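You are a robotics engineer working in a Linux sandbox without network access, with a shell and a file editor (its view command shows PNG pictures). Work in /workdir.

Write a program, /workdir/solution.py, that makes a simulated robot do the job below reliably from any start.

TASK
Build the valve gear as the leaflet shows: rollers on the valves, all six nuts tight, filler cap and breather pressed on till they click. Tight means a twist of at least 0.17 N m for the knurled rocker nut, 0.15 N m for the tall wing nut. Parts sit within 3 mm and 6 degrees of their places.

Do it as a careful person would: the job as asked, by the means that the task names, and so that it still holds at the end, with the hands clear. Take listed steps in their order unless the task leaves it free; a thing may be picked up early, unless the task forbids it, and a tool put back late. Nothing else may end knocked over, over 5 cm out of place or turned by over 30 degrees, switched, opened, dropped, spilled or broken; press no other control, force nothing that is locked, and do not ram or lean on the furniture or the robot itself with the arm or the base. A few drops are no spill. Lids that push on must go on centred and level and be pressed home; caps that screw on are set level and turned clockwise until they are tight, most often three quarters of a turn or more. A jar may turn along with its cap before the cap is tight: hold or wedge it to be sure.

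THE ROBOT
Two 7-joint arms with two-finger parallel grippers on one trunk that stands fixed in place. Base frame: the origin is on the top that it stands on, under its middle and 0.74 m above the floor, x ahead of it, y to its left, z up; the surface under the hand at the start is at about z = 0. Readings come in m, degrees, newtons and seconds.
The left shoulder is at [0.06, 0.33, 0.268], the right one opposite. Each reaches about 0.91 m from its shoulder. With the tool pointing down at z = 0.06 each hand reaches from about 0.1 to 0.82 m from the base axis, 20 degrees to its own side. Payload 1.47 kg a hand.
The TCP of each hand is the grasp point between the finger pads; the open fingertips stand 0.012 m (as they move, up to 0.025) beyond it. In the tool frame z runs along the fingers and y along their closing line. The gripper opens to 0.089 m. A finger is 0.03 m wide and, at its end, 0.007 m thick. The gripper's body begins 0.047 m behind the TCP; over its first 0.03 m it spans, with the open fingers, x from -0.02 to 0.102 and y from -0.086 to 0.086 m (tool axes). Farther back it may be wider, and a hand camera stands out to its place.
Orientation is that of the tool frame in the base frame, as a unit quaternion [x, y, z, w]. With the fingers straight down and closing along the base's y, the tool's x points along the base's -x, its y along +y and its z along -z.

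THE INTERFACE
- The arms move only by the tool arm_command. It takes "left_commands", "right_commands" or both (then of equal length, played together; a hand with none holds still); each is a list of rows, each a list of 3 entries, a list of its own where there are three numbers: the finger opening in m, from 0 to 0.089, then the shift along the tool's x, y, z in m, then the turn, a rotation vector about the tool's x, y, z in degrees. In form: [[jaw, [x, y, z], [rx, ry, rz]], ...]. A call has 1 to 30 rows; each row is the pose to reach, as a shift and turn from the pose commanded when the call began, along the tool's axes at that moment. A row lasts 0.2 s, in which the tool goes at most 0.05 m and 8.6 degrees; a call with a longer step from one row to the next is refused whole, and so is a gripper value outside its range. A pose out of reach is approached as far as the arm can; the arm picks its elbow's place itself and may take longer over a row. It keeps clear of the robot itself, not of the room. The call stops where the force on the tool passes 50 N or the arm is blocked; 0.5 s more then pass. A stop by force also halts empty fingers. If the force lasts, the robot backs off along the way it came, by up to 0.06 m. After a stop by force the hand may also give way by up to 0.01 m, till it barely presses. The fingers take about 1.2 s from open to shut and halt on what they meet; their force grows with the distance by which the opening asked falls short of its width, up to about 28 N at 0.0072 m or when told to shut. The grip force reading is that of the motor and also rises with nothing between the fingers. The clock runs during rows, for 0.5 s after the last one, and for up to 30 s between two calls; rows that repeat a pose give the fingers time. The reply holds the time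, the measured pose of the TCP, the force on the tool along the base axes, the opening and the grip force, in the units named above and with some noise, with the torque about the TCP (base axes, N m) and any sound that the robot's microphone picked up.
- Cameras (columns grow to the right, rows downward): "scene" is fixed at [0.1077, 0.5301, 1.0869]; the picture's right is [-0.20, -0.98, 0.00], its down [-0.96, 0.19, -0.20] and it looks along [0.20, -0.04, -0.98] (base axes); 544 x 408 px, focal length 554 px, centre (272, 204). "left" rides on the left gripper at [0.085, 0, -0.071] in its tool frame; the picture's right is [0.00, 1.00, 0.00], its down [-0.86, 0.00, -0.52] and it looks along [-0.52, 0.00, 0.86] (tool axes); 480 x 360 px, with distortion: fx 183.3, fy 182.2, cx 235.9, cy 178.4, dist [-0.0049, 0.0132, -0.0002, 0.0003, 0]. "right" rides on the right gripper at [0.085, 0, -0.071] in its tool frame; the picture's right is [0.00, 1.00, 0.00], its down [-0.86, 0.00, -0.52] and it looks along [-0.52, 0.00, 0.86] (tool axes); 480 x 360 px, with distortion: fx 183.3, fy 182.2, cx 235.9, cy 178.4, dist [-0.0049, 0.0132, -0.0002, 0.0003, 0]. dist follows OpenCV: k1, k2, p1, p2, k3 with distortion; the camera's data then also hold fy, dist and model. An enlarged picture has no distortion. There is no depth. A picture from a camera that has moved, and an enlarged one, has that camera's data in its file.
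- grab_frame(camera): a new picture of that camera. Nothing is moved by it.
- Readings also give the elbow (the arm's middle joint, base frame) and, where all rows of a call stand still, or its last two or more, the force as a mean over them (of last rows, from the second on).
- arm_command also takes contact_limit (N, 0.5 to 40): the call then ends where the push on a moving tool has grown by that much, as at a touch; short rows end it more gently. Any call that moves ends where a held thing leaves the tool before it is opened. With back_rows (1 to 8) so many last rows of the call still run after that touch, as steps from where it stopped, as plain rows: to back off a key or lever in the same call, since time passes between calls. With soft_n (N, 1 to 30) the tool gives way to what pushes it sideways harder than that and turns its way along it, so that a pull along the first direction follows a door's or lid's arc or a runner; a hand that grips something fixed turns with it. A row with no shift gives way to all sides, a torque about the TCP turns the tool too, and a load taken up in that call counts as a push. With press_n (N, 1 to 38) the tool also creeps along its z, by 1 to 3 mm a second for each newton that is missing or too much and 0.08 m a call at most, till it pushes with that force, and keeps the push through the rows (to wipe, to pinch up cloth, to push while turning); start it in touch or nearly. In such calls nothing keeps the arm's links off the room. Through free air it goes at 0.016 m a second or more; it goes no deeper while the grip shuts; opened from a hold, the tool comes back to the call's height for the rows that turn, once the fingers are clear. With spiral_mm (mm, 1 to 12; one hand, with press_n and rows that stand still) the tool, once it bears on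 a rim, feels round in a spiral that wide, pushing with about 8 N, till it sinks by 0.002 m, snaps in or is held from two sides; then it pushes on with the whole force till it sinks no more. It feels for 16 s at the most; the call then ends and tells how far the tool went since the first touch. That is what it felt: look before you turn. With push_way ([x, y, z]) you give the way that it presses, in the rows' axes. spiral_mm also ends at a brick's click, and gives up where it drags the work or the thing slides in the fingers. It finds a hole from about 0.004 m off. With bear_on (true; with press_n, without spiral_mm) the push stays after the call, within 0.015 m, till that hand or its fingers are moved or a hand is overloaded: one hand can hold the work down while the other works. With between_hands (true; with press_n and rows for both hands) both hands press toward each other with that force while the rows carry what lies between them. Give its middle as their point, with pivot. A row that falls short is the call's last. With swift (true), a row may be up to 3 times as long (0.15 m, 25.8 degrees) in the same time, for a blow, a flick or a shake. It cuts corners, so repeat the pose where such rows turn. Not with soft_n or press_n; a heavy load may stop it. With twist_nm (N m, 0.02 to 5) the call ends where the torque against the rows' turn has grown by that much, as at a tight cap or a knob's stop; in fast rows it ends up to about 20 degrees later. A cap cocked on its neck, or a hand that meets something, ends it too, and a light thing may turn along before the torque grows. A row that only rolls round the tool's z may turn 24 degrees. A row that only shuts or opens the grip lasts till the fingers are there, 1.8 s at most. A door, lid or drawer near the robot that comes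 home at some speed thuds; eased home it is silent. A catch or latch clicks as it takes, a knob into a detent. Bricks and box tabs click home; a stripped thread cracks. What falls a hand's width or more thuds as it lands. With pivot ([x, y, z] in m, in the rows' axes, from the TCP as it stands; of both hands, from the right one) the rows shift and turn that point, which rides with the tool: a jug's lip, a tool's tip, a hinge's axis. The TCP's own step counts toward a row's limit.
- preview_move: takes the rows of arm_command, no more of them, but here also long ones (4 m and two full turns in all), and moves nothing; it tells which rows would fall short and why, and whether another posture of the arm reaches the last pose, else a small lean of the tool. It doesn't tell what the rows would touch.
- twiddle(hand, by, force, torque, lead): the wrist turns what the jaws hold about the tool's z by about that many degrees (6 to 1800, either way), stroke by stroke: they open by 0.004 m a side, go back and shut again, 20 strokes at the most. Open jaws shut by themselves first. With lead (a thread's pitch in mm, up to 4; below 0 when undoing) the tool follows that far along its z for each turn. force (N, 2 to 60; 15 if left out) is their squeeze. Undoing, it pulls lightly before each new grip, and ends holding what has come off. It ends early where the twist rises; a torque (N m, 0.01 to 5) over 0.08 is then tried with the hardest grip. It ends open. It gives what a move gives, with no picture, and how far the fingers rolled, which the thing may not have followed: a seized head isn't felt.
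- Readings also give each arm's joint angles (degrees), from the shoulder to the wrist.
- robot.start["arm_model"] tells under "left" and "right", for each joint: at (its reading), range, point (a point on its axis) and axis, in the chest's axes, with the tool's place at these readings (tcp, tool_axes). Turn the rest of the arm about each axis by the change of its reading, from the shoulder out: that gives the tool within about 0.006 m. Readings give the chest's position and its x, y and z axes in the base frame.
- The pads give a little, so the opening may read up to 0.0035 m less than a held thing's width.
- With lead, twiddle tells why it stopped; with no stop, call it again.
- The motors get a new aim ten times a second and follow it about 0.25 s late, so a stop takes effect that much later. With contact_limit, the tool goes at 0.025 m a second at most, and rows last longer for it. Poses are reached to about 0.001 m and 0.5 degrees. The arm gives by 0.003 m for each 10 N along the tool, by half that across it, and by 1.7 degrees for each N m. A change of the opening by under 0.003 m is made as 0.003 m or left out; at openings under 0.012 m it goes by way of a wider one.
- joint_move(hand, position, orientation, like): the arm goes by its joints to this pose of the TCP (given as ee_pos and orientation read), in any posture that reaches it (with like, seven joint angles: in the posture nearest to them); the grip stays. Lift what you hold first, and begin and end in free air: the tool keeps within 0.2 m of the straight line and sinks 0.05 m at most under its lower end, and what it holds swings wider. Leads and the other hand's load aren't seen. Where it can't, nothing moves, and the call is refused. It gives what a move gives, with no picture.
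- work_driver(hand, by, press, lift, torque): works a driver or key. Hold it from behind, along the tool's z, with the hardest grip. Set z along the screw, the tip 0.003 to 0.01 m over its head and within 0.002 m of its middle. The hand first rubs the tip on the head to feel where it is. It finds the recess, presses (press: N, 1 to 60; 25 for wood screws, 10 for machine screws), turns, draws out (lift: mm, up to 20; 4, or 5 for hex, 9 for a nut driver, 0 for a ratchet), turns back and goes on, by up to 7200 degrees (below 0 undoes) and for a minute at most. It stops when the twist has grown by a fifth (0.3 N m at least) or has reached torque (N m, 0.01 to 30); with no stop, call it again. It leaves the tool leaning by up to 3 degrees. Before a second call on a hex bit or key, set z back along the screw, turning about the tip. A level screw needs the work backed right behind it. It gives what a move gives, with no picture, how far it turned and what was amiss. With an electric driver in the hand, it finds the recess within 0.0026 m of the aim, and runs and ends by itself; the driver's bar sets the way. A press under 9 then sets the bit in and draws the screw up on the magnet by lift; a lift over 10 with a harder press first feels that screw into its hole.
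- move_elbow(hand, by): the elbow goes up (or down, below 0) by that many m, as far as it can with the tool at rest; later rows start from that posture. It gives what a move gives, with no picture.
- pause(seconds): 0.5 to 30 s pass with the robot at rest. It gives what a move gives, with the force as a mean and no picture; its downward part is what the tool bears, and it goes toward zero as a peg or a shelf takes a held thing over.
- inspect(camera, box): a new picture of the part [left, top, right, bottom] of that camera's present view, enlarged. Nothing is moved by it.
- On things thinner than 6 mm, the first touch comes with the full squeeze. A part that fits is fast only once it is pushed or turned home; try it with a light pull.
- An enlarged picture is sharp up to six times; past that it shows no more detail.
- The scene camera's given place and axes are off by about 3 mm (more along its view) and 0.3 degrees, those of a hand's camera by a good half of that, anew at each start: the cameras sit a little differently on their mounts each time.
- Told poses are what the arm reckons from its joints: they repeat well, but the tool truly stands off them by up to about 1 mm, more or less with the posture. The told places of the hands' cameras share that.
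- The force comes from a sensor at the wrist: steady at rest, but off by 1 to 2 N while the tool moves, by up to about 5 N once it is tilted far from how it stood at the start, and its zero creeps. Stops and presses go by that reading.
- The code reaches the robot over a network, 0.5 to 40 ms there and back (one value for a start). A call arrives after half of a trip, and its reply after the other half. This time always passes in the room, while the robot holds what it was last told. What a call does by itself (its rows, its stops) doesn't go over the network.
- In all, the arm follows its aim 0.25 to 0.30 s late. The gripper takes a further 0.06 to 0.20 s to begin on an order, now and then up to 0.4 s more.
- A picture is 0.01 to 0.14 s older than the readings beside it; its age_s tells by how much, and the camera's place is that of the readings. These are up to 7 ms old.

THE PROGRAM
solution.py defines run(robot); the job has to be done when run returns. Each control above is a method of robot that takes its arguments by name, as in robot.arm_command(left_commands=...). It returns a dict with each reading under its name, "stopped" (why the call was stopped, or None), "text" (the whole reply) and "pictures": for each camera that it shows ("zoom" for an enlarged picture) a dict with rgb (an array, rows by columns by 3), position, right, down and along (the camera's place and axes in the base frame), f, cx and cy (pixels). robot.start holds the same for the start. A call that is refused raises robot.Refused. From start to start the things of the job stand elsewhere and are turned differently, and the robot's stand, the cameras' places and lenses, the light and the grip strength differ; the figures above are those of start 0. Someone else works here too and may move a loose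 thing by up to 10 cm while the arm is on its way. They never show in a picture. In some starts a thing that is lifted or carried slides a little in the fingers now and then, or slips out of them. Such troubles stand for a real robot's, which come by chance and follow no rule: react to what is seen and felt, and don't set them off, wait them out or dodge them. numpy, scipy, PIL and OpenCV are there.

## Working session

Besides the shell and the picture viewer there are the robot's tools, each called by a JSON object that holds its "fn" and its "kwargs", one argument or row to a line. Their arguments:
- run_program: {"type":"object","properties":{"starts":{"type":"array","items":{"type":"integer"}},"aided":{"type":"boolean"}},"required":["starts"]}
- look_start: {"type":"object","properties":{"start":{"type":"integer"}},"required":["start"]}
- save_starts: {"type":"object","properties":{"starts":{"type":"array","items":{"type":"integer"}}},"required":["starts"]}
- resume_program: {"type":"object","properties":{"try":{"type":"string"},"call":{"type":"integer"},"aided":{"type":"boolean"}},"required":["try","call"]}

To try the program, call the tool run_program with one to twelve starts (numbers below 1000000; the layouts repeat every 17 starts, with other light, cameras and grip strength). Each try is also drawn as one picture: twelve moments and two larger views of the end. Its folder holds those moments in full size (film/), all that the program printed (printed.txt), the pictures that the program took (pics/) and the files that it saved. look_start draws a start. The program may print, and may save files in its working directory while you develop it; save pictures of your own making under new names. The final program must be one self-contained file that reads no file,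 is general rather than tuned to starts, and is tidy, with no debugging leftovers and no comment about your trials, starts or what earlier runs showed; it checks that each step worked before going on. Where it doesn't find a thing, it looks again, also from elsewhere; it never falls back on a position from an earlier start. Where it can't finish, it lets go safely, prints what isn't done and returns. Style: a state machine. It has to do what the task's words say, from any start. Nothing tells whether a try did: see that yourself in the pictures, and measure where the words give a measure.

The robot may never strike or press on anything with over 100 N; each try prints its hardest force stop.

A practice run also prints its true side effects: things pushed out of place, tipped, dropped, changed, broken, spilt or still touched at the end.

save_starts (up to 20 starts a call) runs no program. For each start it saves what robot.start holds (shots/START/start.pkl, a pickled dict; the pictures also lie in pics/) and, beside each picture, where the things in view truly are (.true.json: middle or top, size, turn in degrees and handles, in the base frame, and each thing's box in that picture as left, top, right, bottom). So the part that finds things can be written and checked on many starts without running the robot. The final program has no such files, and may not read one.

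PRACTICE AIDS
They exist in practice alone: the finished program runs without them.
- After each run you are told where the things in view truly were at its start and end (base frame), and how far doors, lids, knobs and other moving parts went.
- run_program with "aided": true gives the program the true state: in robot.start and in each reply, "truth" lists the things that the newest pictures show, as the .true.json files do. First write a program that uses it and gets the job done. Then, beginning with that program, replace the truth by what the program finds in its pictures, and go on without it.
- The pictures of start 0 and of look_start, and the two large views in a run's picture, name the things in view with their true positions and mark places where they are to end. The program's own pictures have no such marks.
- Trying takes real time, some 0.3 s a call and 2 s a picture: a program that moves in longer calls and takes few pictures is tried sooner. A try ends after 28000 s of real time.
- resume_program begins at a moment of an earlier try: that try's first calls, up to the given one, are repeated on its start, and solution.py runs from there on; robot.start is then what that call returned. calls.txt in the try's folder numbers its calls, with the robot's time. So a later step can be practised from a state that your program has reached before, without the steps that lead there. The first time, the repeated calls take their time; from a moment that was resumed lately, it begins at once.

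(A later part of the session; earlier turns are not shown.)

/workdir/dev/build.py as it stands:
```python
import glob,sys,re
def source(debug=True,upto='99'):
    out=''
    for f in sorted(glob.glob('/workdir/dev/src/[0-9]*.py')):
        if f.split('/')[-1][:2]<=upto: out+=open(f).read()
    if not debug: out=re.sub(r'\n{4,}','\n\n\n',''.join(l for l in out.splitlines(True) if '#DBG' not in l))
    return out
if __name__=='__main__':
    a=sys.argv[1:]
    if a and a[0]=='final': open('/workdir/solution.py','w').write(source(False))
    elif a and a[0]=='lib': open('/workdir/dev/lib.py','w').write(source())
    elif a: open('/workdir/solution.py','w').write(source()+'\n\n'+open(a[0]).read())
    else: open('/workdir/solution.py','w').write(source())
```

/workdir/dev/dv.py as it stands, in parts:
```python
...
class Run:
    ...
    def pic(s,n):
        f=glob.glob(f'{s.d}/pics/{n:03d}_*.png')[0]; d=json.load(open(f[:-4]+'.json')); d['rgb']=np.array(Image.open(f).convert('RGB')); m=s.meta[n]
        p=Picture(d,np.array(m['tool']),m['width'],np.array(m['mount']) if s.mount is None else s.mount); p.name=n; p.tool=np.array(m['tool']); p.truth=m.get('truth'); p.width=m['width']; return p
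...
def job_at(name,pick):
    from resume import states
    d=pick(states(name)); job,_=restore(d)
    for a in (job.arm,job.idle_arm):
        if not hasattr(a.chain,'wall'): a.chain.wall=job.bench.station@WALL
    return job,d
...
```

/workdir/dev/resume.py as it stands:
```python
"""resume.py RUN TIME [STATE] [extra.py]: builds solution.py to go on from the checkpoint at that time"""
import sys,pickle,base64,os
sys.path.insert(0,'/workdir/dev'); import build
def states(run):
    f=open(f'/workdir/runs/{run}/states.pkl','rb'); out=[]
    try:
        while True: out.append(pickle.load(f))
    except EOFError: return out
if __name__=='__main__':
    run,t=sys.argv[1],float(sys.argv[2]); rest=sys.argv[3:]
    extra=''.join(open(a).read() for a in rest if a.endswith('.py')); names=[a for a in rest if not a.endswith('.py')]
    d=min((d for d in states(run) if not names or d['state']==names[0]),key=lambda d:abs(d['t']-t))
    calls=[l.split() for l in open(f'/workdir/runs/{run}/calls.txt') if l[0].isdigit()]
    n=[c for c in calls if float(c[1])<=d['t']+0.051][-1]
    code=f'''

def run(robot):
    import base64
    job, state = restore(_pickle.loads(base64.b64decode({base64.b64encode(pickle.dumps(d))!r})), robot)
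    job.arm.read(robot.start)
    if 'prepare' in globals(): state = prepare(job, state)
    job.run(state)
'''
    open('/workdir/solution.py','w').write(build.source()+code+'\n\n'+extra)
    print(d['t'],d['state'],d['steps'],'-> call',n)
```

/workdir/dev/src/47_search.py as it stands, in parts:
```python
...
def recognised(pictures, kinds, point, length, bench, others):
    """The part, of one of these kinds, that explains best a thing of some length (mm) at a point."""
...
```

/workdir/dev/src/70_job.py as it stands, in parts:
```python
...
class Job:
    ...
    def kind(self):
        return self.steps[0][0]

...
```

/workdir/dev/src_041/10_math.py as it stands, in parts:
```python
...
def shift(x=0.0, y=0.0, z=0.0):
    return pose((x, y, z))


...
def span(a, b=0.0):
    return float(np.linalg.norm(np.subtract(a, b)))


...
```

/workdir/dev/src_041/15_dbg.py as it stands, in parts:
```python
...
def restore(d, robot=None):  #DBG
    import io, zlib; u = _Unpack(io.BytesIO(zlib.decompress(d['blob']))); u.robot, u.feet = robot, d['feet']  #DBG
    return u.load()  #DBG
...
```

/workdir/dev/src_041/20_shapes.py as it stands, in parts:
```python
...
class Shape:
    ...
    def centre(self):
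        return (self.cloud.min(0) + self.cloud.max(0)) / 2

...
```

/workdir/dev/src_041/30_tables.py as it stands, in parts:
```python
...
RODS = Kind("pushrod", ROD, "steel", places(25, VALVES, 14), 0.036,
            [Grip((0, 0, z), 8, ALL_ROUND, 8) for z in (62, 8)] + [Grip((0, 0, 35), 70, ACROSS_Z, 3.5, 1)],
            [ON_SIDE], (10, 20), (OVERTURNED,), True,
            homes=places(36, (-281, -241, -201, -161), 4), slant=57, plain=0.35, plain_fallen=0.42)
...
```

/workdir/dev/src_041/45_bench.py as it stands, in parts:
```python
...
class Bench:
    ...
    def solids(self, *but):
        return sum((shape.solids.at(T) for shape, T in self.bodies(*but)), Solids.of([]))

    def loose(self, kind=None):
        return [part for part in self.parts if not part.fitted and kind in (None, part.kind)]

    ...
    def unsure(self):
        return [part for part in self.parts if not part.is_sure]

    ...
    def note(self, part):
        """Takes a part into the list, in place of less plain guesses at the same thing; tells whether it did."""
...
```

```bash
cd /workdir; sed -n 400,651p dev/src/70_job.py
```

```text
        self.stance = at_seat(arm, kind, self.seat, inverse(arm.hold), arm.held_width, Relief(bench.solids(part)), 3 * MM)
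        if not self.stance:
            return State.LAY_DOWN
        path = seat_path(kind, self.stance.T)
        arm.travel(path[0], path[1:])
        seat, arm.sounds = self.seat, ""
        for attempt in range(1 if kind.fall else 2):
            seat = self.line_up(seat, has_missed=attempt > 0)
            arm.feel(shift(z=kind.fall or -0.002) @ seat @ inverse(arm.hold), 6)
            say(f'  lowered to {(part.T[2, 3] - seat[2, 3]) / MM:.1f}', arm.force, arm.reply['left_torque'], (arm.reply['stopped'] or '')[:40])  #DBG
            if self.is_threaded(seat) if kind.fall else self.goes_in(seat):
                return State.FASTEN
            arm.go(shift(z=max(0.004, seat[2, 3] + kind.entry + 0.006 - part.T[2, 3])) @ arm.aim, step=0.01)
        raise Trouble(f"the {kind.name} does not go home")

    def goes_in(self, seat):
        """Whether the part is in its hole or on its stud; where it bears on the rim, feels round for the way in.
        A nut that has strayed far on the way has gone down beside its stud."""
        kind, wiggle = self.kind, np.linspace(0.5, 2.5, 25) * np.sin(np.linspace(0, 6 * np.pi, 25))
        lined_up, wanted = self.arm.T, seat[2, 3] + (min(kind.entry - 0.002, 0.011) if kind.fastening else 0.002)
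        if kind is RODS and not self.taps_in(seat):
            return False
        for options in [{"spiral_mm": 3}] + ([] if kind.is_round else [{"turns": wiggle}]):
            if self.part.T[2, 3] > wanted:
                self.arm.push(6, **options)
                say(f'  {list(options)[0]} to {(self.part.T[2, 3] - seat[2, 3]) / MM:.1f}', self.arm.reply['stopped'], self.arm.force)  #DBG
        has_strayed = kind.torque > 0 and span(self.arm.T[:2, 3], lined_up[:2, 3]) > 0.003
        return seat[2, 3] - 0.005 < self.part.T[2, 3] < wanted and not has_strayed

    def taps_in(self, seat):
        """Whether a rod gets past the rim of its hole. It is lifted from try to try: dragging would turn it in the pads."""
        arm, below_rim = self.arm, seat[2, 3] + self.kind.entry - 0.008
        home = shift(z=-0.002) @ seat @ inverse(arm.hold)
        for heading in (0, 180, 90, 270):
            if self.part.T[2, 3] > below_rim:
                tool = pose(spin(Z * (yaw_of(home) + heading)) @ X * 2 * MM) @ home
                arm.go(shift(z=0.006) @ arm.aim)
                arm.go(raised(tool, arm.aim[2, 3]))
                arm.feel(tool, 4)
                say(f'  tap {heading} to {(self.part.T[2, 3] - seat[2, 3]) / MM:.1f}', arm.force)  #DBG
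        return self.part.T[2, 3] < below_rim

    def is_threaded(self, seat):
        """Whether both holes of the gasket are on their studs. It gives way in the pads, so only a look tells."""
        self.measure_hold()
        say('  holes', ((carry(self.part.T, np.outer(END_STUDS, Y) * MM)[:, 2] - seat[2, 3]) / MM).round(1), self.arm.width)  #DBG
        return carry(self.part.T, np.outer(END_STUDS, Y) * MM)[:, 2].max() < seat[2, 3] + self.kind.entry - 0.0035

    def line_up(self, seat, has_missed):
        """Brings the part just above its seat, measuring both in one picture; gives the seat as seen from there."""
        arm, bench, part, kind = self.arm, self.bench, self.part, self.kind
        over = shift(z=kind.entry + 0.005)
        for _ in range(4):
            seat = nearest_likeness(kind, seat, part.T)
            tool = over @ seat @ inverse(arm.hold)
            arm.go(pose((*tool[:2, 3], max(tool[2, 3], arm.T[2, 3])), tool[:3, :3]), step=0.02)
            if arm.off(tool) > 0.003 and arm.feel(tool, 4, 0.004):
                arm.go(shift(z=0.01) @ arm.aim)
            picture = self.measure_hold(0.04, has_missed)
            if not self.to_seat:
                raise Trouble(f"the {kind.name} has turned in the fingers")
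            head = Fit.of([picture], HEAD, bench.station, stiffness((1.5, 1.5, 0.5, 0.15, 0.15, 0.2)), bench.solids(HEAD))
            seat = nearest_likeness(kind, head.T @ self.steps[0][1], part.T)
            error = np.abs(corners(part.shape, over @ seat) - corners(part.shape, part.T))[:, :2].max()
            say('  head', head, ((head.T - bench.station)[:3, 3] / MM).round(1), f'error {error / MM:.1f}')  #DBG
            if error < 0.003:
                arm.go(over @ seat @ inverse(arm.hold))
                return seat
        raise Trouble(f"the {kind.name} cannot be lined up")

    def fasten(self):
        """Makes the part fast or just lets it go; one that has to fall the last bit is then measured anew."""
        getattr(self, self.kind.fastening or ("slip_out" if self.kind.fall else "leave"))()
        if self.kind.fall:
            self.part.T, self.setbacks = shift(z=-self.kind.fall / 2) @ self.part.T, self.setbacks + 1
            return State.CHOOSE
        return State.CHECK

    def leave(self):
        self.let_go(self.stance.opening)

    def slip_out(self):
        """Lets the gasket fall. The inner finger has no room beside the rockers, so it leans out before it rises."""
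        arm, opening = self.arm, self.stance.opening
        arm.load = None
        arm.jaw(opening)
        tips = carry(arm.aim, (0, 0, fingertip(opening) - 0.005))
        along = self.seat[:3, 1] * np.sign(carry(inverse(self.seat), tips)[0])
        arm.feel(pose(tips) @ turn(along, 10) @ pose(-tips) @ arm.aim, 10)
        say('  leant', show(arm.T), arm.force, arm.width, arm.reply['stopped'])  #DBG
        self.back_out(opening, 0.03)

    def twiddle(self):
        """Runs a knurled nut down its stud till it is tight, setting the hand to the nut's height now and then."""
        arm, part, bottom = self.arm, self.part, self.seat[2, 3]
        arm.load, height, grip = None, min(part.T[2, 3] - bottom, NUT_THREAD), self.kind.grips[0]
        above_nut = (grip.middle[2] - grip.depth) * MM + fingertip(grip.width * MM)
        for _ in range(12):
            reply = arm.call("twiddle", hand=arm.side, by=540, lead=NUT_PITCH / MM, torque=self.kind.torque + 0.05)
            say('  twiddle', show(arm.T), f'{((arm.T @ arm.hold)[2, 3] - self.seat[2, 3]) / MM:.1f}', reply.get('fingers rolled'), reply['stopped'], arm.sounds, arm.width)  #DBG
            height = max(0.0, height - NUT_PITCH * reply["fingers rolled"] / 360)
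            part.T = pose((*part.T[:2, 3], bottom + height), part.T[:3, :3])
            part.is_fast = "torque asked for" in (reply["stopped"] or "")
            if reply["stopped"]:
                break
            arm.go(shift(z=part.T[2, 3] + above_nut - arm.T[2, 3]) @ arm.aim, arm.width)
        self.let_go(max(self.stance.opening, arm.width))
        if not part.is_fast:
            raise Trouble(f"the {part.kind.name} is not tight yet: {reply['stopped']}")

    def strokes(self):
        """Screws a wing nut down by half turns, taking the fingers off and back in between, till it is tight."""
        arm, part, axis = self.arm, self.part, self.arm.aim
        arm.load = None
        for _ in range(30):
            gone = wrap(spin_of(inverse(axis) @ arm.aim)[2] - 90) + 90
            if gone > 150:
                axis, gone = shift(z=-WING_PITCH / 2) @ axis, gone - 180
                arm.jaw(0.02)
                arm.rows([(0.02, (0, 0, -0.02), (0, 0, 0))] * 2)
                if arm.T[2, 3] < axis[2, 3] + 0.015:
                    break
                arm.rows([(0.02, (0, 0, 0), (0, 0, -19.9 * k)) for k in range(1, 10)])
                arm.go(axis @ turn(Z, gone))
                arm.jaw(0.0)
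            if arm.width < 0.003:
                break
            turns = np.linspace(0, min(180 - gone, 179.5), 10)[1:]
            reply = arm.rows([(0.0, (0, 0, WING_PITCH * a / 360), (0, 0, a)) for a in turns], twist_nm=0.1)
            say('  stroke', show(arm.T), f'{((arm.T @ arm.hold)[2, 3] - self.seat[2, 3]) / MM:.1f}', arm.force, arm.torque, (reply['stopped'] or '')[:60])  #DBG
            part.is_fast = bool(reply["stopped"]) and self.nip_up()
            part.T = arm.T @ arm.hold
            if part.is_fast:
                break
        self.let_go(0.02)
        if not part.is_fast:
            raise Trouble(f"the {part.kind.name} does not get tight")

    def nip_up(self):
        """Turns on in small steps; tells whether the twist at rest has passed that of a tight nut."""
        arm = self.arm
        for _ in range(10):
            arm.rows([(0.0, (0, 0, 0), (0, 0, min(k, 3))) for k in range(1, 7)])
            twist = arm.torque[2] + np.cross(arm.T[:3, 3] - self.seat[:3, 3], arm.force)[2]  #DBG
            say('   nip', show(arm.T), arm.force, arm.torque, f'{twist:.3f}', arm.reply['stopped'], arm.sounds)  #DBG
            if arm.torque[2] > self.kind.torque + 0.06:
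                return True
        return False

    def press(self):
        """Presses the part on till it clicks: in the fingers and, if that does not do, with their shut tips."""
        arm, part = self.arm, self.part
        part.is_fast = self.clicks(15, 20, 25)
        part.T = pose((*part.T[:2, 3], self.seat[2, 3]), part.T[:3, :3])
        self.let_go(self.stance.opening, 0.04)
        if part.is_fast:
            return
        tips = pose(carry(part.T, (0, 0, part.shape.cloud[:, 2].max() + fingertip(0.0))), arm.aim[:3, :3])
        arm.jaw(0.0)
        arm.go(shift(z=0.016) @ tips)
        arm.feel(shift(z=-0.004) @ tips, 4)
        part.is_fast = arm.T[2, 3] < tips[2, 3] + 0.007 and self.clicks(25, 31, 37)
        arm.go(shift(z=0.04) @ arm.aim, step=0.015)
        if not part.is_fast:
            raise Trouble(f"the {part.kind.name} does not click")

    def clicks(self, *forces):
        """Presses down ever harder, till the click is heard; tells whether it was."""
        for force in forces:
            if "snap" not in self.arm.sounds:
                self.arm.push(force)
                say('  press', force, f'{(self.part.T[2, 3] - self.seat[2, 3]) / MM:.1f} {self.arm.T[2, 3] / MM:.1f}', self.arm.force, self.arm.sounds)  #DBG
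        return "snap" in self.arm.sounds

    def check(self):
        """Looks whether the part, now let go, sits in its place; if that is not plain, also from other sides."""
        arm, part, kind = self.arm, self.part, self.kind
        seat, others = nearest_likeness(kind, self.seat, part.T), self.bench.solids(part)
        part.T, pictures = seat, [arm.picture(corners(part.shape, seat), 0.02)]
        while True:
            slack = (1.5, 1.5, 1, 1, 1, 4) if len(pictures) == 1 else (3, 3, 3, 3, 3, 6)
            fit = Fit.of(pictures, part.shape, seat, stiffness(slack), others)
            say('  check', [p.name for p in pictures], fit, ((fit.T - seat)[:3, 3] / MM).round(1), true_of(pictures[-1], part))  #DBG
            if fit.edges > kind.plain + (0.1, 0.0, -0.05)[len(pictures) - 1] and sits(kind, fit.T, seat):
                return self.next_step()
            if len(pictures) == 3:
                raise Trouble(f"the {kind.name} does not sit in its place")
            eyes = [picture.eye for picture in pictures]
            pictures.append(arm.look(corners(part.shape, seat), 0.17 + part.shape.reach, 0.015, eyes, at=part))

    def next_step(self):
        self.part.fitted, self.part, self.setbacks = True, None, 0
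        self.steps.pop(0)
        return State.CHOOSE

    # -- when a step has failed

    def recover(self):
        """Goes on with the part if it is still in the fingers; else takes the hand away and looks for the part."""
        arm, bench, part = self.arm, self.bench, self.arm.load
        if bench.station is None:
            return State.GET_READY
        if part:
            arm.jaw(0.0)
            say('  holding', arm.width, arm.sounds, show(arm.T))  #DBG
        if part and arm.width > 0.002:
            self.retries += 1
            if arm.T[2, 3] < 0.2 and arm.feel(shift(z=0.04) @ arm.aim, 12, 0.004):
                self.let_go(min(arm.width + 0.008, WIDEST))
                return State.CHOOSE
            is_sound = arm.width > arm.held_width - 0.0055
            return State.FIT if is_sound and self.to_seat and self.retries % 3 == 1 else State.LAY_DOWN
        arm.load = None
        if part:
            seats = [nearest_likeness(part.kind, self.seat, part.T)] if part.kind is self.kind else []
            self.lose(part, self.origin, *seats)
        elif self.part in bench.parts:
            self.part.setbacks += 0.5
            if self.part.setbacks > 2.5 and not self.part.stands and not self.part.is_fast:
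                bench.forget(self.part)
        if arm.T[2, 3] < 0.2:
            if not part and arm.opening < 0.001 < arm.width:
                arm.jaw(min(arm.width + 0.008, WIDEST))
            clear = arm.aim @ shift(z=-0.04)
            if arm.feel(clear, 10, 0.005):
                arm.feel(clear, 25, 0.005)
        return State.IDENTIFY if part else State.CHOOSE

    def lose(self, part, *catches):
        """Notes where a part that has left the fingers is to be looked for: first where it may have dropped straight in."""
        self.bench.parts.remove(part)
        self.bench.mirages, self.lost_at, self.part = [], part.centre * (1, 1, 0), None
        for T in catches:
            if span(T[:2, 3], part.T[:2, 3]) < 0.04:
                self.bench.note(Part(part.kind, T, 1.0))

    def finish(self):
        """Puts down whatever is still in the fingers and takes the hand clear of the work."""
        arm = self.arm
        if arm.load:
            with suppress(Trouble):
                self.lay_down()
        if arm.load:
            with suppress(Trouble):
                arm.feel(shift(z=-arm.aim[2, 3]) @ arm.aim, 4, 0.005)
            self.let_go(min(arm.width + 0.012, WIDEST))
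        arm.go(raised(arm.aim, 0.25))
        return None


def run(robot):
    Job(robot).run()
```

```bash
cd /workdir; cat dev/dv.py | head -80; grep -n "" runs/042_start139/log.txt | sed -n '66,90p' | cut -c1-220; grep -n "pushrod" runs/042_start146/printed.txt | head -20
```

```text
import sys,json,glob,pickle,time
sys.path.insert(0,'/workdir/dev')
import build
exec(compile(build.source(),'/workdir/dev/lib.py','exec'))
open('/workdir/dev/lib.py','w').write(build.source())
from PIL import Image
np.set_printoptions(precision=4,suppress=True,linewidth=170)
def rundir(run): return glob.glob(f'/workdir/runs/{run:03d}_*')[0]
def raw(run,n):
    f=glob.glob(f'{rundir(run)}/pics/{n:03d}_*.png')[0]
    d=json.load(open(f[:-4]+'.json')); d['rgb']=np.array(Image.open(f).convert('RGB')); return d
def load(run,n,mount=None): return Picture(raw(run,n),mount)
def overlay(p,items,k=2,gain=1,crop=None,others=None):
    im=p.rgb if gain==1 else (255*(p.rgb/255.)**(1/gain)).astype(np.uint8)
    im=cv2.resize(im,None,fx=k,fy=k,interpolation=cv2.INTER_CUBIC); allp=[]
    for j,(s,T) in enumerate(items):
        _,px,n=p.outline(s,T,others); allp.append(px)
        for u in (px+0.5)*k-0.5: cv2.circle(im,tuple(np.round(u*16).astype(int).tolist()),14,[(0,255,255),(255,0,255),(0,255,0)][j%3],-1,cv2.LINE_AA,4)
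    if crop is not None and len(np.vstack(allp)):
        a=np.vstack(allp); lo=np.maximum(0,(a.min(0)-crop)*k).astype(int); hi=((a.max(0)+crop)*k).astype(int); im=im[lo[1]:hi[1],lo[0]:hi[0]]
    return im
def save(ims,cols=1,out='/workdir/v/a.png',cell=None,labels=None):
    if cell: ims=[cv2.resize(i,None,fx=min(cell[0]/i.shape[1],cell[1]/i.shape[0]),fy=min(cell[0]/i.shape[1],cell[1]/i.shape[0]),interpolation=cv2.INTER_AREA) for i in ims]
    h=max(i.shape[0] for i in ims); w=max(i.shape[1] for i in ims); cols=min(cols,len(ims))
    M=np.zeros((h*((len(ims)+cols-1)//cols),w*cols,3),np.uint8)
    for k,i in enumerate(ims):
        M[(k//cols)*h:(k//cols)*h+i.shape[0],(k%cols)*w:(k%cols)*w+i.shape[1]]=i
        if labels: cv2.putText(M,str(labels[k]),((k%cols)*w+3,(k//cols)*h+13),cv2.FONT_HERSHEY_SIMPLEX,0.42,(0,255,255),1,cv2.LINE_AA)
    Image.fromarray(M).save(out)
def say(*a): print(*a)
TR=pickle.load(open('/workdir/dev/truth.pkl','rb'))
class Run:
    def __init__(s,name):
        s.d=f'/workdir/runs/{name}'; s.start=int(name.split('start')[-1]); s.meta={}
        for l in open(s.d+'/pictures.txt'): m=eval(l); s.meta[m['n']]=m
        s.log=open(s.d+'/log.txt').read().split('\n'); s.mount=None; s.H=shift(*TR[s.start%17]['H'],0)
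        if os.path.exists(s.d+'/cal.pkl'): s.H,s.mount=pickle.load(open(s.d+'/cal.pkl','rb'))
    def pic(s,n):
        f=glob.glob(f'{s.d}/pics/{n:03d}_*.png')[0]; d=json.load(open(f[:-4]+'.json')); d['rgb']=np.array(Image.open(f).convert('RGB')); m=s.meta[n]
        p=Picture(d,np.array(m['tool']),m['width'],np.array(m['mount']) if s.mount is None else s.mount); p.name=n; p.tool=np.array(m['tool']); p.truth=m.get('truth'); p.width=m['width']; return p
    def heads(s): return [s.pic(int(l.split()[1])) for l in s.log if l.startswith('head ')]
    def survey(s): return [s.pic(int(l.split()[1])) for l in s.log if l[:1].isdigit()]
    def closes(s,name=''):
        for l in s.log:
            if l.startswith('close') and name in l:
                c=np.array(eval('['+l.split('[')[1])); ns=eval('['+l.split('[')[2]); nm=l[6:l.index('[')-1]
                th=[x for x in s.things() if x['name']==nm and span(x['centre'],c)<0.003]
                yield nm,c,(th[0] if th else None),[s.pic(n) for n in ns]
    def things(s): return pickle.load(open(s.d+'/things.pkl','rb'))
    def bench(s):
        b=Bench([np.array([0.06,0.33,0]),np.array([0.06,-0.33,0])]); b.station=s.H; b.leaflet=shift(0.24); return b
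import os
D13=[f'013_start{s}' for s in (18,19,20,21,22,23,24,25,26,28,30,33)]
DropJob=Job
def job_at(name,pick):
    from resume import states
    d=pick(states(name)); job,_=restore(d)
    for a in (job.arm,job.idle_arm):
        if not hasattr(a.chain,'wall'): a.chain.wall=job.bench.station@WALL
    return job,d
PlantJob=Job
66:  true [ 0.4 -2.  -0.8] yaw -5 tilt 0/0.3
67:  hold 117 <(325.2,252.1,59.6) yaw 4.6 tilt 0.2 m67 e0.56 t0.80> [ 0.2 -0.2  0.1] [-0.3 -0.1 -0. ] <(314.7,267.2,59.0) yaw 10.4 tilt 38.8 m75 e0.46 t0.79> [18.6 -0.3  0.8] [-0.1 38.6  0.1]
68:178 cpu56 FIT 11 pushrod
69:DROP way pushrod (316.1,349.9,119.5) yaw 4.7 tilt 6.6
70:TROUBLE FIT dropped on purpose
71:182 cpu56 RECOVER 11 pushrod
72:  holding 0.0 thud (321.9,342.2,198.1) yaw 124.5 tilt 6.8v
73:186 cpu56 IDENTIFY 11 
74:known: cover [432, 336, 44] 1.22; asket [452, 682, 8] 1.66; ocker [127, 669, 8] 1.53; d nut [75, 567, 4] 1.69; d nut [173, 511, 5] 1.52; ather [278, 363, 20] 1.76; r cap [255, 271, 31] 1.58; ocker [281, 740, 16] 1.39;
75:186 cpu56 SEARCH 11 
76:   recognised [125] 28 breather <(269.6,319.2,35.0) yaw -178.7 tilt 67.7 m76 e0.28 t0.80> ather:76 d nut:47
77:   recognised [126] 42 pushrod <(285.6,333.5,29.7) yaw -97.5 tilt 90.0 m145 e0.69 t0.97> shrod:145 guide:13 ocker:-18 d nut:43 ather:45 r cap:-42
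78:   recognised [127] 40 breather <(268.1,363.7,18.3) yaw -90.7 tilt 88.6 m176 e0.73 t0.95> shrod:48 guide:-10 ocker:14 d nut:55 ather:176 r cap:-28
79:   recognised [130] 30 breather <(235.1,316.4,30.8) yaw 172.6 tilt 75.9 m82 e0.31 t0.80> ather:82 d nut:57 guide:10
80:   recognised [131] 27 knurled nut <(365.6,547.8,1.7) yaw -4.0 tilt 1.4 m85 e0.66 t0.89> d nut:85
81:   recognised [135] 27 knurled nut <(366.0,551.9,2.4) yaw -5.2 tilt 3.0 m103 e0.72 t0.94> d nut:103
82:   recognised [138] 29 knurled nut <(390.2,611.3,1.8) yaw -1.2 tilt 29.9 m46 e0.46 t0.88> r cap:41 d nut:46 ather:-29
83:  swing (14.4,794.7,247.5) yaw 124.1 tilt 24.3v [-57.  23. -56.  94.  29.  96.   8.] -> (104.0,168.1,255.2) yaw 124.1 tilt 12.0v [  97.  -58.  -18.  152.   -9.   95. -147.] 1
84:   recognised [146] 37 breather <(244.2,318.1,43.8) yaw -87.4 tilt 75.3v m65 e0.28 t0.75> ather:65 shrod:52 d nut:45
85:   recognised [150] 33 pushrod guide <(632.0,144.3,0.0) yaw 0.0 tilt 0.0 m0 e0.00 t0.00> guide:0
86:   recognised [153] 27 knurled nut <(371.9,547.9,3.6) yaw -1.9 tilt 7.2 m101 e0.69 t0.94> d nut:101
87:   recognised [154] 27 knurled nut <(399.6,499.6,10.3) yaw -143.4 tilt 70.3 m-8 e0.51 t0.04> d nut:-8
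88:   recognised [155] 27 knurled nut <(460.1,526.0,15.9) yaw 107.2 tilt 79.2v m-11 e0.47 t0.05> d nut:-11
89:   recognised [156] 27 knurled nut <(474.9,493.5,15.7) yaw 113.1 tilt 83.3v m-12 e0.44 t0.07> d nut:-12
90:   recognised [159] 27 knurled nut <(332.5,340.2,34.0) yaw 86.4 tilt 88.8 m35 e0.26 t1.00> d nut:35
```

```bash
cd /workdir; cat dev/t8.py; cat dev/src/47_search.py | sed -n 100,270p
```

```text
class DropJob(Job):
    """Does the early steps only and drops parts on purpose."""
    def __init__(self, robot):
        super().__init__(robot)
        self.rng = np.random.default_rng(int(abs(np.asarray(robot.start["pictures"]["left"]["rgb"]).astype(int).sum())))
        self.dropped = set()
        del self.steps[12:]

    def drop(self, where):
        arm = self.arm
        say('DROP', where, self.part.kind.name, show(self.part.T))
        arm.jaw(min(arm.width + 0.012, WIDEST))
        raise Trouble('dropped on purpose')

    def fit(self):
        arm, n = self.arm, len(self.steps)
        if n not in self.dropped:
            self.dropped.add(n)
            u, f = self.rng.random(), self.rng.uniform(0.0, 1.0)
            if u < (0.6 if n <= 2 else 0.33):
                mid = arm.aim.copy()
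                mid[:3, 3] += f * (self.seat[:3, 3] - self.part.T[:3, 3])
                low = carry(self.part.T, self.part.shape.cloud)[:, 2].min()
                mid[2, 3] = arm.aim[2, 3] + 0.06 - low
                rise = Relief(self.bench.solids(self.part)).rise((mid @ arm.hold)[None], columns(self.part.shape.cloud), 15)[0]
                mid[2, 3] += max(0, rise + 0.03) + self.rng.uniform(0, 0.03)
                arm.travel(mid @ turn(Y, self.rng.uniform(-8, 8)))
                self.drop('way')
        return super().fit()

    def finish(self):
        super().finish()
        if len(self.steps) > 1 and self.bench.station is not None:
            say('SKIPPED', self.kind.name)
            self.steps.pop(0)
            self.part, self.setbacks, self.searches, self.skips = None, 0, 0, getattr(self, 'skips', 0) + 1
            return State.CHOOSE if self.skips < 2 else None


PATIENCE = 12


def run(robot):
    DropJob(robot).run()

def best_of(fits):
    return max(fits, key=lambda fit: fit.merit)


def rough_fit(picture, kind, pixel, reach, bench, others):
    """The best pose of a part that lies flat about where a pixel of one picture points."""
    step, shape, poses = max(2.0, reach / 7), kind.shape, []
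    for rest in kind.rests:
        lying = [bench.resting(shape, turned, picture, pixel) for turned in headings(kind, rest)]
        poses += best_shifts([picture], shape, lying, box_of_shifts((reach, reach, 0), step), 0.7 * step, others, 2)
    belief = stiffness((4, 4, 1 + 0.05 * shape.reach / MM, 3, 3, 8))
    return best_of(Fit.of([picture], shape, T, belief, others, tolerances=(2, 1.5, 1, 0.8)) for T in poses)


def full_fit(pictures, kind, centre, bench, others):
    """The best pose of a part near a point, whichever way it lies or leans, from pictures of several sides."""
    shape, fits, coarse = kind.shape, [], max(1.0, kind.shape.reach / 0.04)
    belief, tolerances = stiffness((5, 5, 5, 12, 12, 12)), np.geomspace(2 * coarse, 0.7, round(4 * coarse ** 0.5))
    for rest in kind.rests:
        poses = [centred(shape, turned, centre) for turned in headings(kind, rest)]
        poses = best_shifts(pictures, shape, poses, box_of_shifts((7.5, 7.5, 7.5), 2.5), 1.7, others, 3)
        if kind is ROCKERS:
            poses = [poses[0], about_centre(shape, poses[0], 180 * Z)]
        for T in poses:
            leaning = [about_centre(shape, T, spin(Z * way) @ X * lean) for lean in kind.leans for way in range(0, 360, 45)]
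            leaning = best_shifts(pictures, shape, leaning, coarse * box_of_shifts((3, 3, 3), 1.5), coarse, others, 2)
            fits += [Fit.of(pictures, shape, start, belief, others, tolerances=tolerances) for start in [T] + leaning]
    fits.sort(key=lambda fit: (carry(fit.T, shape.cloud)[:, 2].min() < -0.008, -fit.merit))
    rolled = [fits[0].T @ turn(Z, roll) for roll in range(30, 180, 30) if kind is WING_NUTS and is_fallen(fits[0].T)]
    return polished(pictures, shape, [fit.T for fit in fits[:3]] + rolled, bench, others)


def standing_fit(pictures, part, others):
    """The best pose of a part that stands on end; where it does not show plainly, it may be turned or higher."""
    kind, belief = part.kind, stiffness((1, 1, 0.7, 0.2, 0.2, 10))
    T = pose(part.T[:3, 3]) @ turn(Z, yaw_of(part.T))
    fits = [Fit.of(pictures, kind.shape, T, belief, others)]
    if fits[0].clarity(kind) < 1.4:
        poses = [T @ turned for turned in ALL_ROUND[:1 if kind.is_round else 12]]
        poses = best_shifts(pictures, kind.shape, poses, box_of_shifts((4.5, 4.5, 12), 1.5), 1.2, others, 2)
        fits += [Fit.of(pictures, kind.shape, T, belief, others) for T in poses]
    return best_of(fits)


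def polished(pictures, shape, poses, bench, others):
    """The best close fit from some poses; lying squarely on the floor is preferred where it explains as much."""
    free = best_of(Fit.of(pictures, shape, T, stiffness((5, 5, 5, 12, 12, 12)), others,
                          tolerances=(1, 0.7, 0.5, 0.5, 0.4)) for T in poses)
    flat = Fit.of(pictures, shape, bench.levelled(shape, free.T), stiffness((2, 2, 0.5, 0.3, 0.3, 3)), others,
                  tolerances=(1, 0.6, 0.4, 0.4))
    return flat if flat.merit > 0.94 * free.merit else free


def silhouette(picture, solids, grown=0.0):
    """The polygons that some solids cover in a picture."""
    for points in solids.hulls(grown):
        points = points[(points - picture.eye) @ picture.T[:3, 2] > 0.01]
        yield cv2.convexHull(np.clip(picture.project(points), -9000, 9000).astype(np.int32)) if len(points) else None


def unexplained(picture, bench):
    """The pixels that show neither the bench top nor anything known on it."""
    odd = 1 - picture.tints["green"]
    for shape in (RACK, TRAY, HOLDER):
        for solid, polygon in zip(shape.list, silhouette(picture, shape.solids.at(bench.station))):
            if polygon is not None:
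                inside = cv2.fillConvexPoly(np.zeros(odd.shape, np.uint8), polygon, 1) > 0
                own = picture.tints["steel" if solid.colour == "cream" else solid.colour]
                odd[inside] = np.minimum(1 - picture.tints["green"], 1 - own)[inside]
    fixed = bench.robot.solids + (LEAFLET.solids.at(bench.leaflet) + HEAD.solids).at(bench.station)
    hand = picture.hand[picture.hand.opaque]
    known = sum((part.shape.solids.at(part.T) for part in bench.parts if part.is_sure), fixed + hand)
    odd = (odd > 0.5).astype(np.uint8)
    for polygon in silhouette(picture, known, 2.5 * MM):
        if polygon is not None:
            cv2.fillConvexPoly(odd, polygon, 0)
    return odd


def blobs(picture, mask, thinnest):
    """The middle pixel and the diagonal (mm) of each blob in a mask that is no thinner than so many millimetres."""
    size = 2 * int(thinnest * MM * picture.f[0] / picture.eye[2] / 2) + 1
    mask = cv2.morphologyEx(mask, cv2.MORPH_OPEN, cv2.getStructuringElement(cv2.MORPH_ELLIPSE, (size, size)))
    for contour in cv2.findContours(mask, cv2.RETR_EXTERNAL, cv2.CHAIN_APPROX_SIMPLE)[0]:
        middle, sides, _ = cv2.minAreaRect(contour)
        if picture.inside(contour[:, 0], 1).all():
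            yield np.array(middle), span(sides) / picture.scale(picture.on_level(middle, 0.01)) / MM


def rings_on_plates(picture, bench):
    """Pixels at which a nut's outline shows on or beside the dark plates, where its colour does not stand out."""
    shifts, others = box_of_shifts((24, 24, 0), 1.5), bench.solids(*bench.unsure())
    for x, y in itertools.product(np.arange(-0.06, 0.22, 0.045), np.arange(-0.3, 0.32, 0.045)):
        centre = carry(bench.station, (x, y, 0))
        T = pose(centre + min(bench.floor(centre), 0.022) * Z)
        if picture.inside(picture.project(T[:3, 3]), -20):
            scores, length = edge_scores(picture, NUT, T, shifts, 1.0 * MM, None)
            top = carry(T, (0, 0, 0.015)) + shifts[scores.argmax()]
            if length > 0.04 and scores.max() > 0.4 * length and not others.hide(top[None], picture.eye)[0]:
                yield picture.project(top - 0.0075 * Z)


def sightings(picture, bench, kinds):
    """Yields what a picture shows besides known things: a pixel, a length (mm) and the kinds that it may be."""
    odd, small = unexplained(picture, bench), [kind for kind in kinds if kind.is_small]
    places = carry(bench.station, box_of_shifts((360, 360, 0), 10))
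    places = places[bench.covers(places) & picture.inside(picture.project(places))]
    for kind in (kind for kind in kinds if not kind.is_small):
        points, normals, colours, _ = kind.shape.skin
        points = points[(normals[:, 2] > 0.9) & (colours == kind.tint)]
        image = cv2.blur(odd * picture.tints[kind.tint], (5, 5))
        if len(places) and image.sum() > 100:
            score, T = sweep(picture, [(points[::len(points) // 50] + 0.005 * Z, image)], places)[0]
            if score > 0.4:
                yield picture.project(carry(T, kind.shape.centre)), 2 * kind.shape.reach / MM + 16, [kind]
    for pixel, length in blobs(picture, odd * bench.within(picture.on_level(picture.pixels, 0.0)), 5):
        if 16 < length < 140:
            yield pixel, length, [kind for kind in small if length > kind.shape.reach / MM]
    if NUTS in kinds:
        for pixel in rings_on_plates(picture, bench):
            yield pixel, 2 * NUT.reach / MM, [NUTS]


def guesses_on_head(picture, kind, bench):
    """The likeliest few poses of a part that may have dropped on the head, or on what is fitted there."""
    shape, relief, shifts, fits = kind.shape, Relief(bench.solids()), box_of_shifts((18, 18, 0), 3), []
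    for place in carry(bench.station, box_of_shifts((36, 108, 0), 36)):
        poses, level = [], relief.usual_height(place + shifts / 2)
        for rest in kind.rests:
            lying = [centred(shape, turned, (*place[:2], level + shape.height(rest))) for turned in headings(kind, rest)]
            poses += best_shifts([picture], shape, lying, shifts, 2, None, 1)
        belief = stiffness((4, 4, 6, 8, 8, 8))
        fits.append(best_of(Fit.of([picture], shape, T, belief, None, tolerances=(2, 1.4, 1, 0.7)) for T in poses))
    fits = [fit for fit in fits if fit.clarity(kind) > 0.8 and not bench.is_known(Part(kind, fit.T))]
    fits.sort(key=lambda fit: -fit.merit)
    say('  on head', picture.name, kind.name, *fits[:5])  #DBG
    return [Part(kind, tidied(kind, surfaced(picture, shape, fit.T, bench)), clarity)
            for fit, clarity in zip(fits, (0.9, 0.85, 0.8))]


def surfaced(picture, shape, T, bench):
    """The pose brought nearer along the line of sight, if need be, till the shape is not sunk in what it lies on."""
    centre = carry(T, shape.centre)
    height = max(centre[2], bench.floor(centre) + shape.height(T))
    return centred(shape, T, picture.on_level(picture.project(centre), height))


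def grounded(picture, shape, fit, bench, others):
    """The fit moved along the line of sight till the shape rests on the floor: one picture tells little of distance."""
    T = bench.resting(shape, fit.T, picture, picture.project(carry(fit.T, shape.centre)))
    if -2 * MM < fit.T[2, 3] - T[2, 3] < 6 * MM:
        return fit
    return Fit.of([picture], shape, T, stiffness((4, 4, 1.5, 5, 5, 8)), others, tolerances=(1.2, 0.8, 0.6))


def recognised(pictures, kinds, point, length, bench, others):
    """The part, of one of these kinds, that explains best a thing of some length (mm) at a point."""
    pixel, fits = pictures[0].project(point), {}
    for kind in kinds:
        reach = 6 + min(20.0, abs(length / 2 - kind.shape.reach / MM))
        fits[kind] = rough_fit(pictures[0], kind, pixel, reach, bench, others)
    ranked = sorted(kinds, key=lambda kind: -fits[kind].merit)
    if len(pictures) > 1 or ranked[0].is_small and fits[ranked[0]].clarity(ranked[0]) < 1.3:
        fits = {kind: full_fit(pictures, kind, carry(fits[kind].T, kind.shape.centre), bench, others)
                for kind in ranked[:1 + 2 * len(pictures)] if fits[kind].tint > 0.25 or kind is ranked[0]}
    if len(pictures) == 1:
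        fits = {kind: grounded(pictures[0], kind.shape, fit, bench, others) for kind, fit in fits.items()}
    kind = max(fits, key=lambda kind: fits[kind].merit)
    say('   recognised', [p.name for p in pictures], round(length), kind.name, fits[kind], *(f'{k.name[-5:]}:{f.merit:.0f}' for k, f in fits.items()))  #DBG
    return Part(kind, tidied(kind, fits[kind].T), fits[kind].clarity(kind))
```

```bash
cd /workdir; cat > /tmp/a.py <<'E'
from dv import *
from resume import states
S=states('042_start139')
job,d=job_at('042_start139',lambda S:[s for s in S if s['state'].name=='SEARCH' and len(restore(s)[0].steps)==11][0] if False else [s for s in S if 'SEARCH' in str(s['state'])][1])
b=job.bench
T=shift(.2856,.3335,.0297)
for p in b.loose():
    if span(p.centre[:2],(0.25,0.337))<0.05: print(p.kind.name,p.centre,p.stands,p.clarity)
r=Run('042_start139'); p=r.pic(126)
g=recognised([p],[RODS],np.array([.25,.337,.026]),42,b,b.solids(*b.unsure()))
print(g.centre,g.clarity,b.note(g))
E
./py /tmp/a.py 2>&1 | tail -12; tail -30 runs/042_start146/printed.txt | cut -c1-200; ls runs/042_start146
```

```text
wing nut [0.2537 0.327  0.0607] True 1.5
breather [0.2778 0.3633 0.02  ] False 1.756286158203302
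   recognised [126] 42 pushrod <(285.8,333.3,28.8) yaw -97.7 tilt 87.9 m144 e0.69 t0.97> shrod:144
[0.2511 0.3381 0.03  ] 1.6463431336061534 False
Setback in FIT: dropped on purpose
Setback in LAY_DOWN: the arm fell short by 0.002 m: stopped (left hand): the held thing left the tool; the commanded pose is now the measured one
Setback in IDENTIFY: the camera cannot be brought there
Setback in IDENTIFY: the camera cannot be brought there
Setback in IDENTIFY: the camera cannot be brought there
Setback in IDENTIFY: the camera cannot be brought there
Setback in IDENTIFY: the camera cannot be brought there
Setback in IDENTIFY: the camera cannot be brought there
Setback in FIT: dropped on purpose
Setback in FIT: dropped on purpose
Setback in FIT: dropped on purpose
Setback in FIT: dropped on purpose
Setback in FIT: dropped on purpose
Setback in FIT: the arm fell short by 0.097 m: stopped in row 15 (left hand): the held thing left the tool; the commanded pose is now the measured one
Setback in FIT: dropped on purpose
Setback in FIT: dropped on purpose
calls.txt
film
film.png
log.txt
pics
pictures.txt
printed.txt
solution.py
states.pkl
trace.txt
```

```bash
cd /workdir; grep -n "DRAG\|dragged\|touched\|pressing" runs/042_start144/log.txt | head -20; n=$(grep -n "force" runs/042_start144/trace.txt | grep -n "50 N\|5[0-9] N" | head -3); echo "$n" | cut -c1-300; sed -n 1,60p dev/src/60_plan.py | head -5; grep -n "def at_drag" -A48 dev/src/60_plan.py; grep -n "def drag_path" -A8 dev/src/60_plan.py
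```

```text
113:231 cpu48 DRAG 9 pushrod
114:  touched [ 0.5  0.4 -1.2] [-0.1 -0.2  0. ]
115:  pressing [-1.1  0.4  3. ]
116:  dragged [-23.8   0.1  -2.9] [ 0.6  0.3 -0.5] None
127:260 cpu53 DRAG 9 pushrod
129:  touched [ 0.5  0.3 -0.2] [-0.1 -0.2  0. ]
130:  pressing [-0.6 -0.2  2.3]
131:  dragged [-27.5  -2.4  -0.5] [-1.2 -3.6  2.4] stopped in row 4 (left hand): the force on the tool changed by as much as was asked; the commanded pose now lies on the row's line, as far along as the tool got
153:361 cpu66 DRAG 9 pushrod
155:  touched [-0.3 -0.3 -0.7] [ 0.2 -0.1  0.6]
156:  pressing [-0.5  0.   3.6]
157:  dragged [-9.5 -0.5 -0.8] [1.3 0.2 3.6] stopped in row 5 (left hand): the force on the tool changed by as much as was asked; the commanded pose now lies on the row's line, as far along as the tool got
188:500 cpu102 DRAG 9 pushrod
190:  touched [-0.7  0.2  3. ] [-0.1 -0.4  0.3]
191:  pressing [-0.4  0.   3.4]
192:  dragged [-120.3    0.9    1.5] [0.2 0.2 0.2] None
213:612 cpu118 DRAG 9 pushrod
215:  touched [-0.5  0.1 -1.4] [-0.3 -0.2  0.4]
216:  pressing [-1.   0.6  4.2]
217:  dragged [-22.5   0.4  -1.5] [0.5 0.3 0.4] stopped in row 4 (left hand): the force on the tool changed by as much as was asked; the commanded pose now lies on the row's line, as far along as the tool got
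8:114:284.9 340 l n6  (238.8,164.2,32.8) yaw 91.4 tilt 4.1v w0.0 F[1.2, -0.3, 0.5] T[-0.05, -0.01, -0.03] q[52, 6, -5, 147, 175, -24, -37] stops so far: 1, the hardest at 53 N | stopped in row 3 (left hand): the force on the tool passed its limit at 53 N (the readings are from after the stop); the c
9:158:380.4 421 l n9 {'contact_limit': 3} (258.9,166.7,32.9) yaw 98.5 tilt 3.7v w0.0 F[0.2, -0.1, 0.6] T[0.01, 0.04, 0.01] q[-83, -25, 112, 142, -143, -36, -82] stops so far: 2, the hardest at 53 N | stopped in row 8 (left hand): the force on the tool changed by as much as was asked; the commanded p
10:160:383.2 423 l n30 {'contact_limit': 14} (249.6,166.8,32.8) yaw 98.5 tilt 3.3v w0.0 F[1.7, 0.3, 1.8] T[0.06, -0.02, -0.04] q[-78, -24, 110, 144, -144, -34, -80] stops so far: 2, the hardest at 53 N | stopped in row 7 (left hand): the force on the tool changed by as much as was asked; the command


# ---------------------------------------------------------------- choosing how to take a part and put it down

STEEPEST = 58  # how far the tool may lean
318:def at_drag(arm, part):
319-    """The best stance for setting the shut fingertips on a part and drawing it towards the open; or None."""
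320-    bench, cloud, points = arm.bench, carry(part.T, part.shape.cloud), gripper_points(0, 0)
321-    relief, own, stances = Relief(bench.solids(part)), Relief(part.shape.solids.at(part.T)), []
322-    tips, priors = touches()
323-    for (rank, pull), ahead in itertools.product(enumerate(pulls_into_open(bench, part, relief)[:4]), (0.35, 0.7, 0, -0.6)):
324-        over, way = part.centre + ahead * part.shape.reach * unit(pull) + 0.03 * Z, unit(pull)
325-        tools = pose(cloud[np.linalg.norm(cloud - over, axis=1).argmin()], bench.station[:3, :3]) @ tips
326-        tools[:, 2, 3] += np.maximum(0, own.rise(tools, points, 0))
327-        i = np.argsort(priors)
328-        i = i[relief.rise(tools[i], points, 1) < -MM][:150]
329-        steps = np.arange(0.006, span(pull) + 0.003, 0.006)
330-        free, roomy = (np.array([relief.rise(pose(step * way) @ tools[i], points, leeway) < -MM for step in steps])
331-                       for leeway in (1, 5))
332-        lengths = 0.006 * free.cumprod(0).sum(0)
333-        costs = (priors[i] + 0.4 * rank + abs(ahead - 0.35) + 3 * (1 - lengths / span(pull)) - roomy.mean(0)
334-                 + 2 * np.maximum(0, 1 - arm.chain.off_foot(tools[i]) / 0.02) ** 2 + like_failed(bench, tools[i]))
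335-        stances += [Stance(T, 0.0, cost, pull=length * way) for T, cost, length in zip(tools[i], costs, lengths)
336-                    if length > 0.02]
337-    return first_reached(arm, easiest(arm, stances, drag_path))
338-
339-
340-def drag_path(stance):
341-    return [shift(z=0.05) @ stance.T, stance.T, pose(stance.pull) @ stance.T]
340:def drag_path(stance):
341-    return [shift(z=0.05) @ stance.T, stance.T, pose(stance.pull) @ stance.T]
```

```bash
cd /workdir; sed -n '108,120p' runs/042_start144/trace.txt | cut -c1-420; sed -n '126,140p' runs/042_start144/log.txt | cut -c1-220
```

```text
275.7 331 l n13 {'contact_limit': 5} (266.1,166.4,40.5) yaw 91.5 tilt 4.0v w0.0 F[0.2, -0.3, -0.1] T[0.05, 0.03, 0.01] q[51, 8, -9, 143, 176, -26, -44] 
277.5 332 l n8 {'contact_limit': 3} (266.7,166.7,32.5) yaw 91.5 tilt 4.0v w0.0 F[-0.1, -0.2, 0.0] T[0.04, 0.0, -0.01] q[50, 9, -8, 143, 176, -25, -43] stopped in row 6 (left hand): the force on the tool changed by as much as was asked; the commanded pose now lies on the row's line, as far along as the tool got
278.4 333 l n2  (266.7,166.4,32.5) yaw 91.5 tilt 4.0v w0.0 F[-0.6, -0.2, 2.3] T[0.02, 0.01, -0.01] q[50, 9, -8, 143, 176, -25, -44] 
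281.1 335 l n30 {'contact_limit': 14} (238.9,164.0,32.2) yaw 91.4 tilt 4.6v w0.0 F[-0.5, -2.9, 2.3] T[-0.01, 0.04, -0.04] q[54, 6, -6, 148, 174, -23, -35] stopped in row 11 (left hand): the force on the tool changed by as much as was asked; the commanded pose now lies on the row's line, as far along as the tool got
282.4 336 l n26 {'contact_limit': 14} (238.7,164.0,32.2) yaw 91.4 tilt 4.2v w0.0 F[-1.2, -3.6, 2.4] T[-0.02, 0.06, -0.02] q[53, 6, -6, 147, 174, -24, -36] stopped in row 4 (left hand): the force on the tool changed by as much as was asked; the commanded pose now lies on the row's line, as far along as the tool got
283.6 337 l n12 {'contact_limit': 12} (238.7,164.0,32.4) yaw 91.0 tilt 4.2v w0.0 F[-0.6, -3.6, -0.3] T[-0.01, 0.03, 0.03] q[53, 6, -6, 147, 175, -24, -37] stopped in row 3 (left hand): the force on the tool changed by as much as was asked; the commanded pose now lies on the row's line, as far along as the tool got
284.9 340 l n6  (238.8,164.2,32.8) yaw 91.4 tilt 4.1v w0.0 F[1.2, -0.3, 0.5] T[-0.05, -0.01, -0.03] q[52, 6, -5, 147, 175, -24, -37] stops so far: 1, the hardest at 53 N | stopped in row 3 (left hand): the force on the tool passed its limit at 53 N (the readings are from after the stop); the commanded pose is now the measured one
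286.1 340 l n0 joint_move [ 59. -16. -11. 137. 173.   9. -36.] (243.1,167.7,36.1) yaw 89.8 tilt 14.4v w0.0 F[1.9, 0.5, 0.1] T[-0.08, 0.19, -0.05] q[55, -4, -9, 157, 170, -13, -33] stops so far: 2, the hardest at 53 N | stopped (left hand): the arm was blocked (hand on something outside); the commanded pose is now the measured one
288.1 342 l n6  (236.0,171.9,197.0) yaw 89.8 tilt 15.6v w0.0 F[-0.1, 0.0, -0.4] T[-0.01, -0.03, 0.0] q[71, -31, -18, 148, 163, -48, -25] stops so far: 2, the hardest at 53 N
290.1 343 l n0 joint_move [ 57. -26.  -9. 145. 172.  17. -36.] (383.1,-27.8,333.4) yaw 51.7 tilt 78.4v w0.0 F[-0.6, -1.0, -0.1] T[0.03, -0.04, 0.17] q[53, -26, -6, 145, 169, 17, -33] stops so far: 2, the hardest at 53 N
291.1 344 l n0 joint_move [ 57. -26.  -9. 145. 172.  30. -36.] (393.9,-47.7,387.5) yaw 36.0 tilt 88.8 w0.0 F[-1.3, -1.1, -0.7] T[-0.08, -0.08, 0.25] q[52, -26, -4, 145, 171, 30, -34] stops so far: 2, the hardest at 53 N
293.6 345 l n0 joint_move [ 56.  -1.  -4. 117.  81.  67. -77.] (232.6,-205.3,384.3) yaw -58.1 tilt 72.6v w0.0 F[-1.1, -0.4, -0.3] T[-0.03, -0.01, 0.08] q[51, -1, 0, 116, 81, 67, -77] stops so far: 2, the hardest at 53 N
295.8 346 l n0 joint_move [  55.   20.   -0.   93.    6.   97. -111.] (285.9,-43.7,210.3) yaw -161.9 tilt 31.2v w0.0 F[0.0, -0.1, -0.3] T[0.02, 0.04, 0.0] q[53, 20, 2, 93, 5, 97, -111] stops so far: 2, the hardest at 53 N
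  plan drag (266.2,166.4,32.7) yaw 91.5 tilt 4.0v [-0.12  0.   -0.  ] grasp None 3.5
260 cpu53 DRAG 9 pushrod
  swing (332.8,193.1,135.9) yaw -177.2 tilt 13.4v [  52.  -34.  -35.  162.  -10.   42. -149.] -> (266.2,166.4,82.7) yaw 91.5 tilt 4.0v [ 56. -12. -12. 133. 174. -55. -41.] 2
  touched [ 0.5  0.3 -0.2] [-0.1 -0.2  0. ]
  pressing [-0.6 -0.2  2.3]
  dragged [-27.5  -2.4  -0.5] [-1.2 -3.6  2.4] stopped in row 4 (left hand): the force on the tool changed by as much as was asked; the commanded pose now lies on the row's line, as far along as the tool got
284 cpu54 SEARCH 9 
  swing (238.7,164.0,32.4) yaw 91.0 tilt 4.2v [ 53.   6.  -6. 147. 175. -24. -37.] -> (315.1,-44.3,180.6) yaw 148.8 tilt 45.0v [  63.   36.   -0.   74.  -12.  113. -159.] 2
view failed the arm fell short by 0.360 m: stopped (left hand): the arm was blocked (hand on something outside); the commanded pose is now the measured one
  swing (243.1,167.7,36.1) yaw 89.8 tilt 14.4v [ 55.  -4.  -9. 157. 170. -13. -33.] -> (334.2,-4.9,209.2) yaw -172.1 tilt 37.5v [  55.   25.    1.   88.   -9.  104. -118.] 2
   recognised [226] 72 pushrod <(563.1,-34.1,4.0) yaw 73.6 tilt 90.0 m0 e0.00 t0.00> shrod:0
  swing (480.8,-30.4,247.5) yaw -75.9 tilt 24.6v [ 56.  30. -10.  73. -14.  93. -30.] -> (3.2,622.1,238.2) yaw -125.3 tilt 23.8v [-103.  -13.    0.  128.    1.   89.  135.] 1
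  swing (565.3,643.2,232.5) yaw -171.6 tilt 30.3v [-61.  33.  25.  78.  16.  80. 144.] -> (-42.6,199.3,176.0) yaw -93.6 tilt 46.1v [-160.  -54.  -12.  167.  -38.  104.  115.] 1
  swing (-43.4,197.5,175.6) yaw -93.8 tilt 46.6v [-156.  -52.  -18.  169.  -41.  102.  120.] -> (550.9,37.2,254.8) yaw -48.8 tilt 12.0v [ 30.  10.  -1. 103.   5.  55. -22.] 1
340 cpu59 IDENTIFY 9 
```

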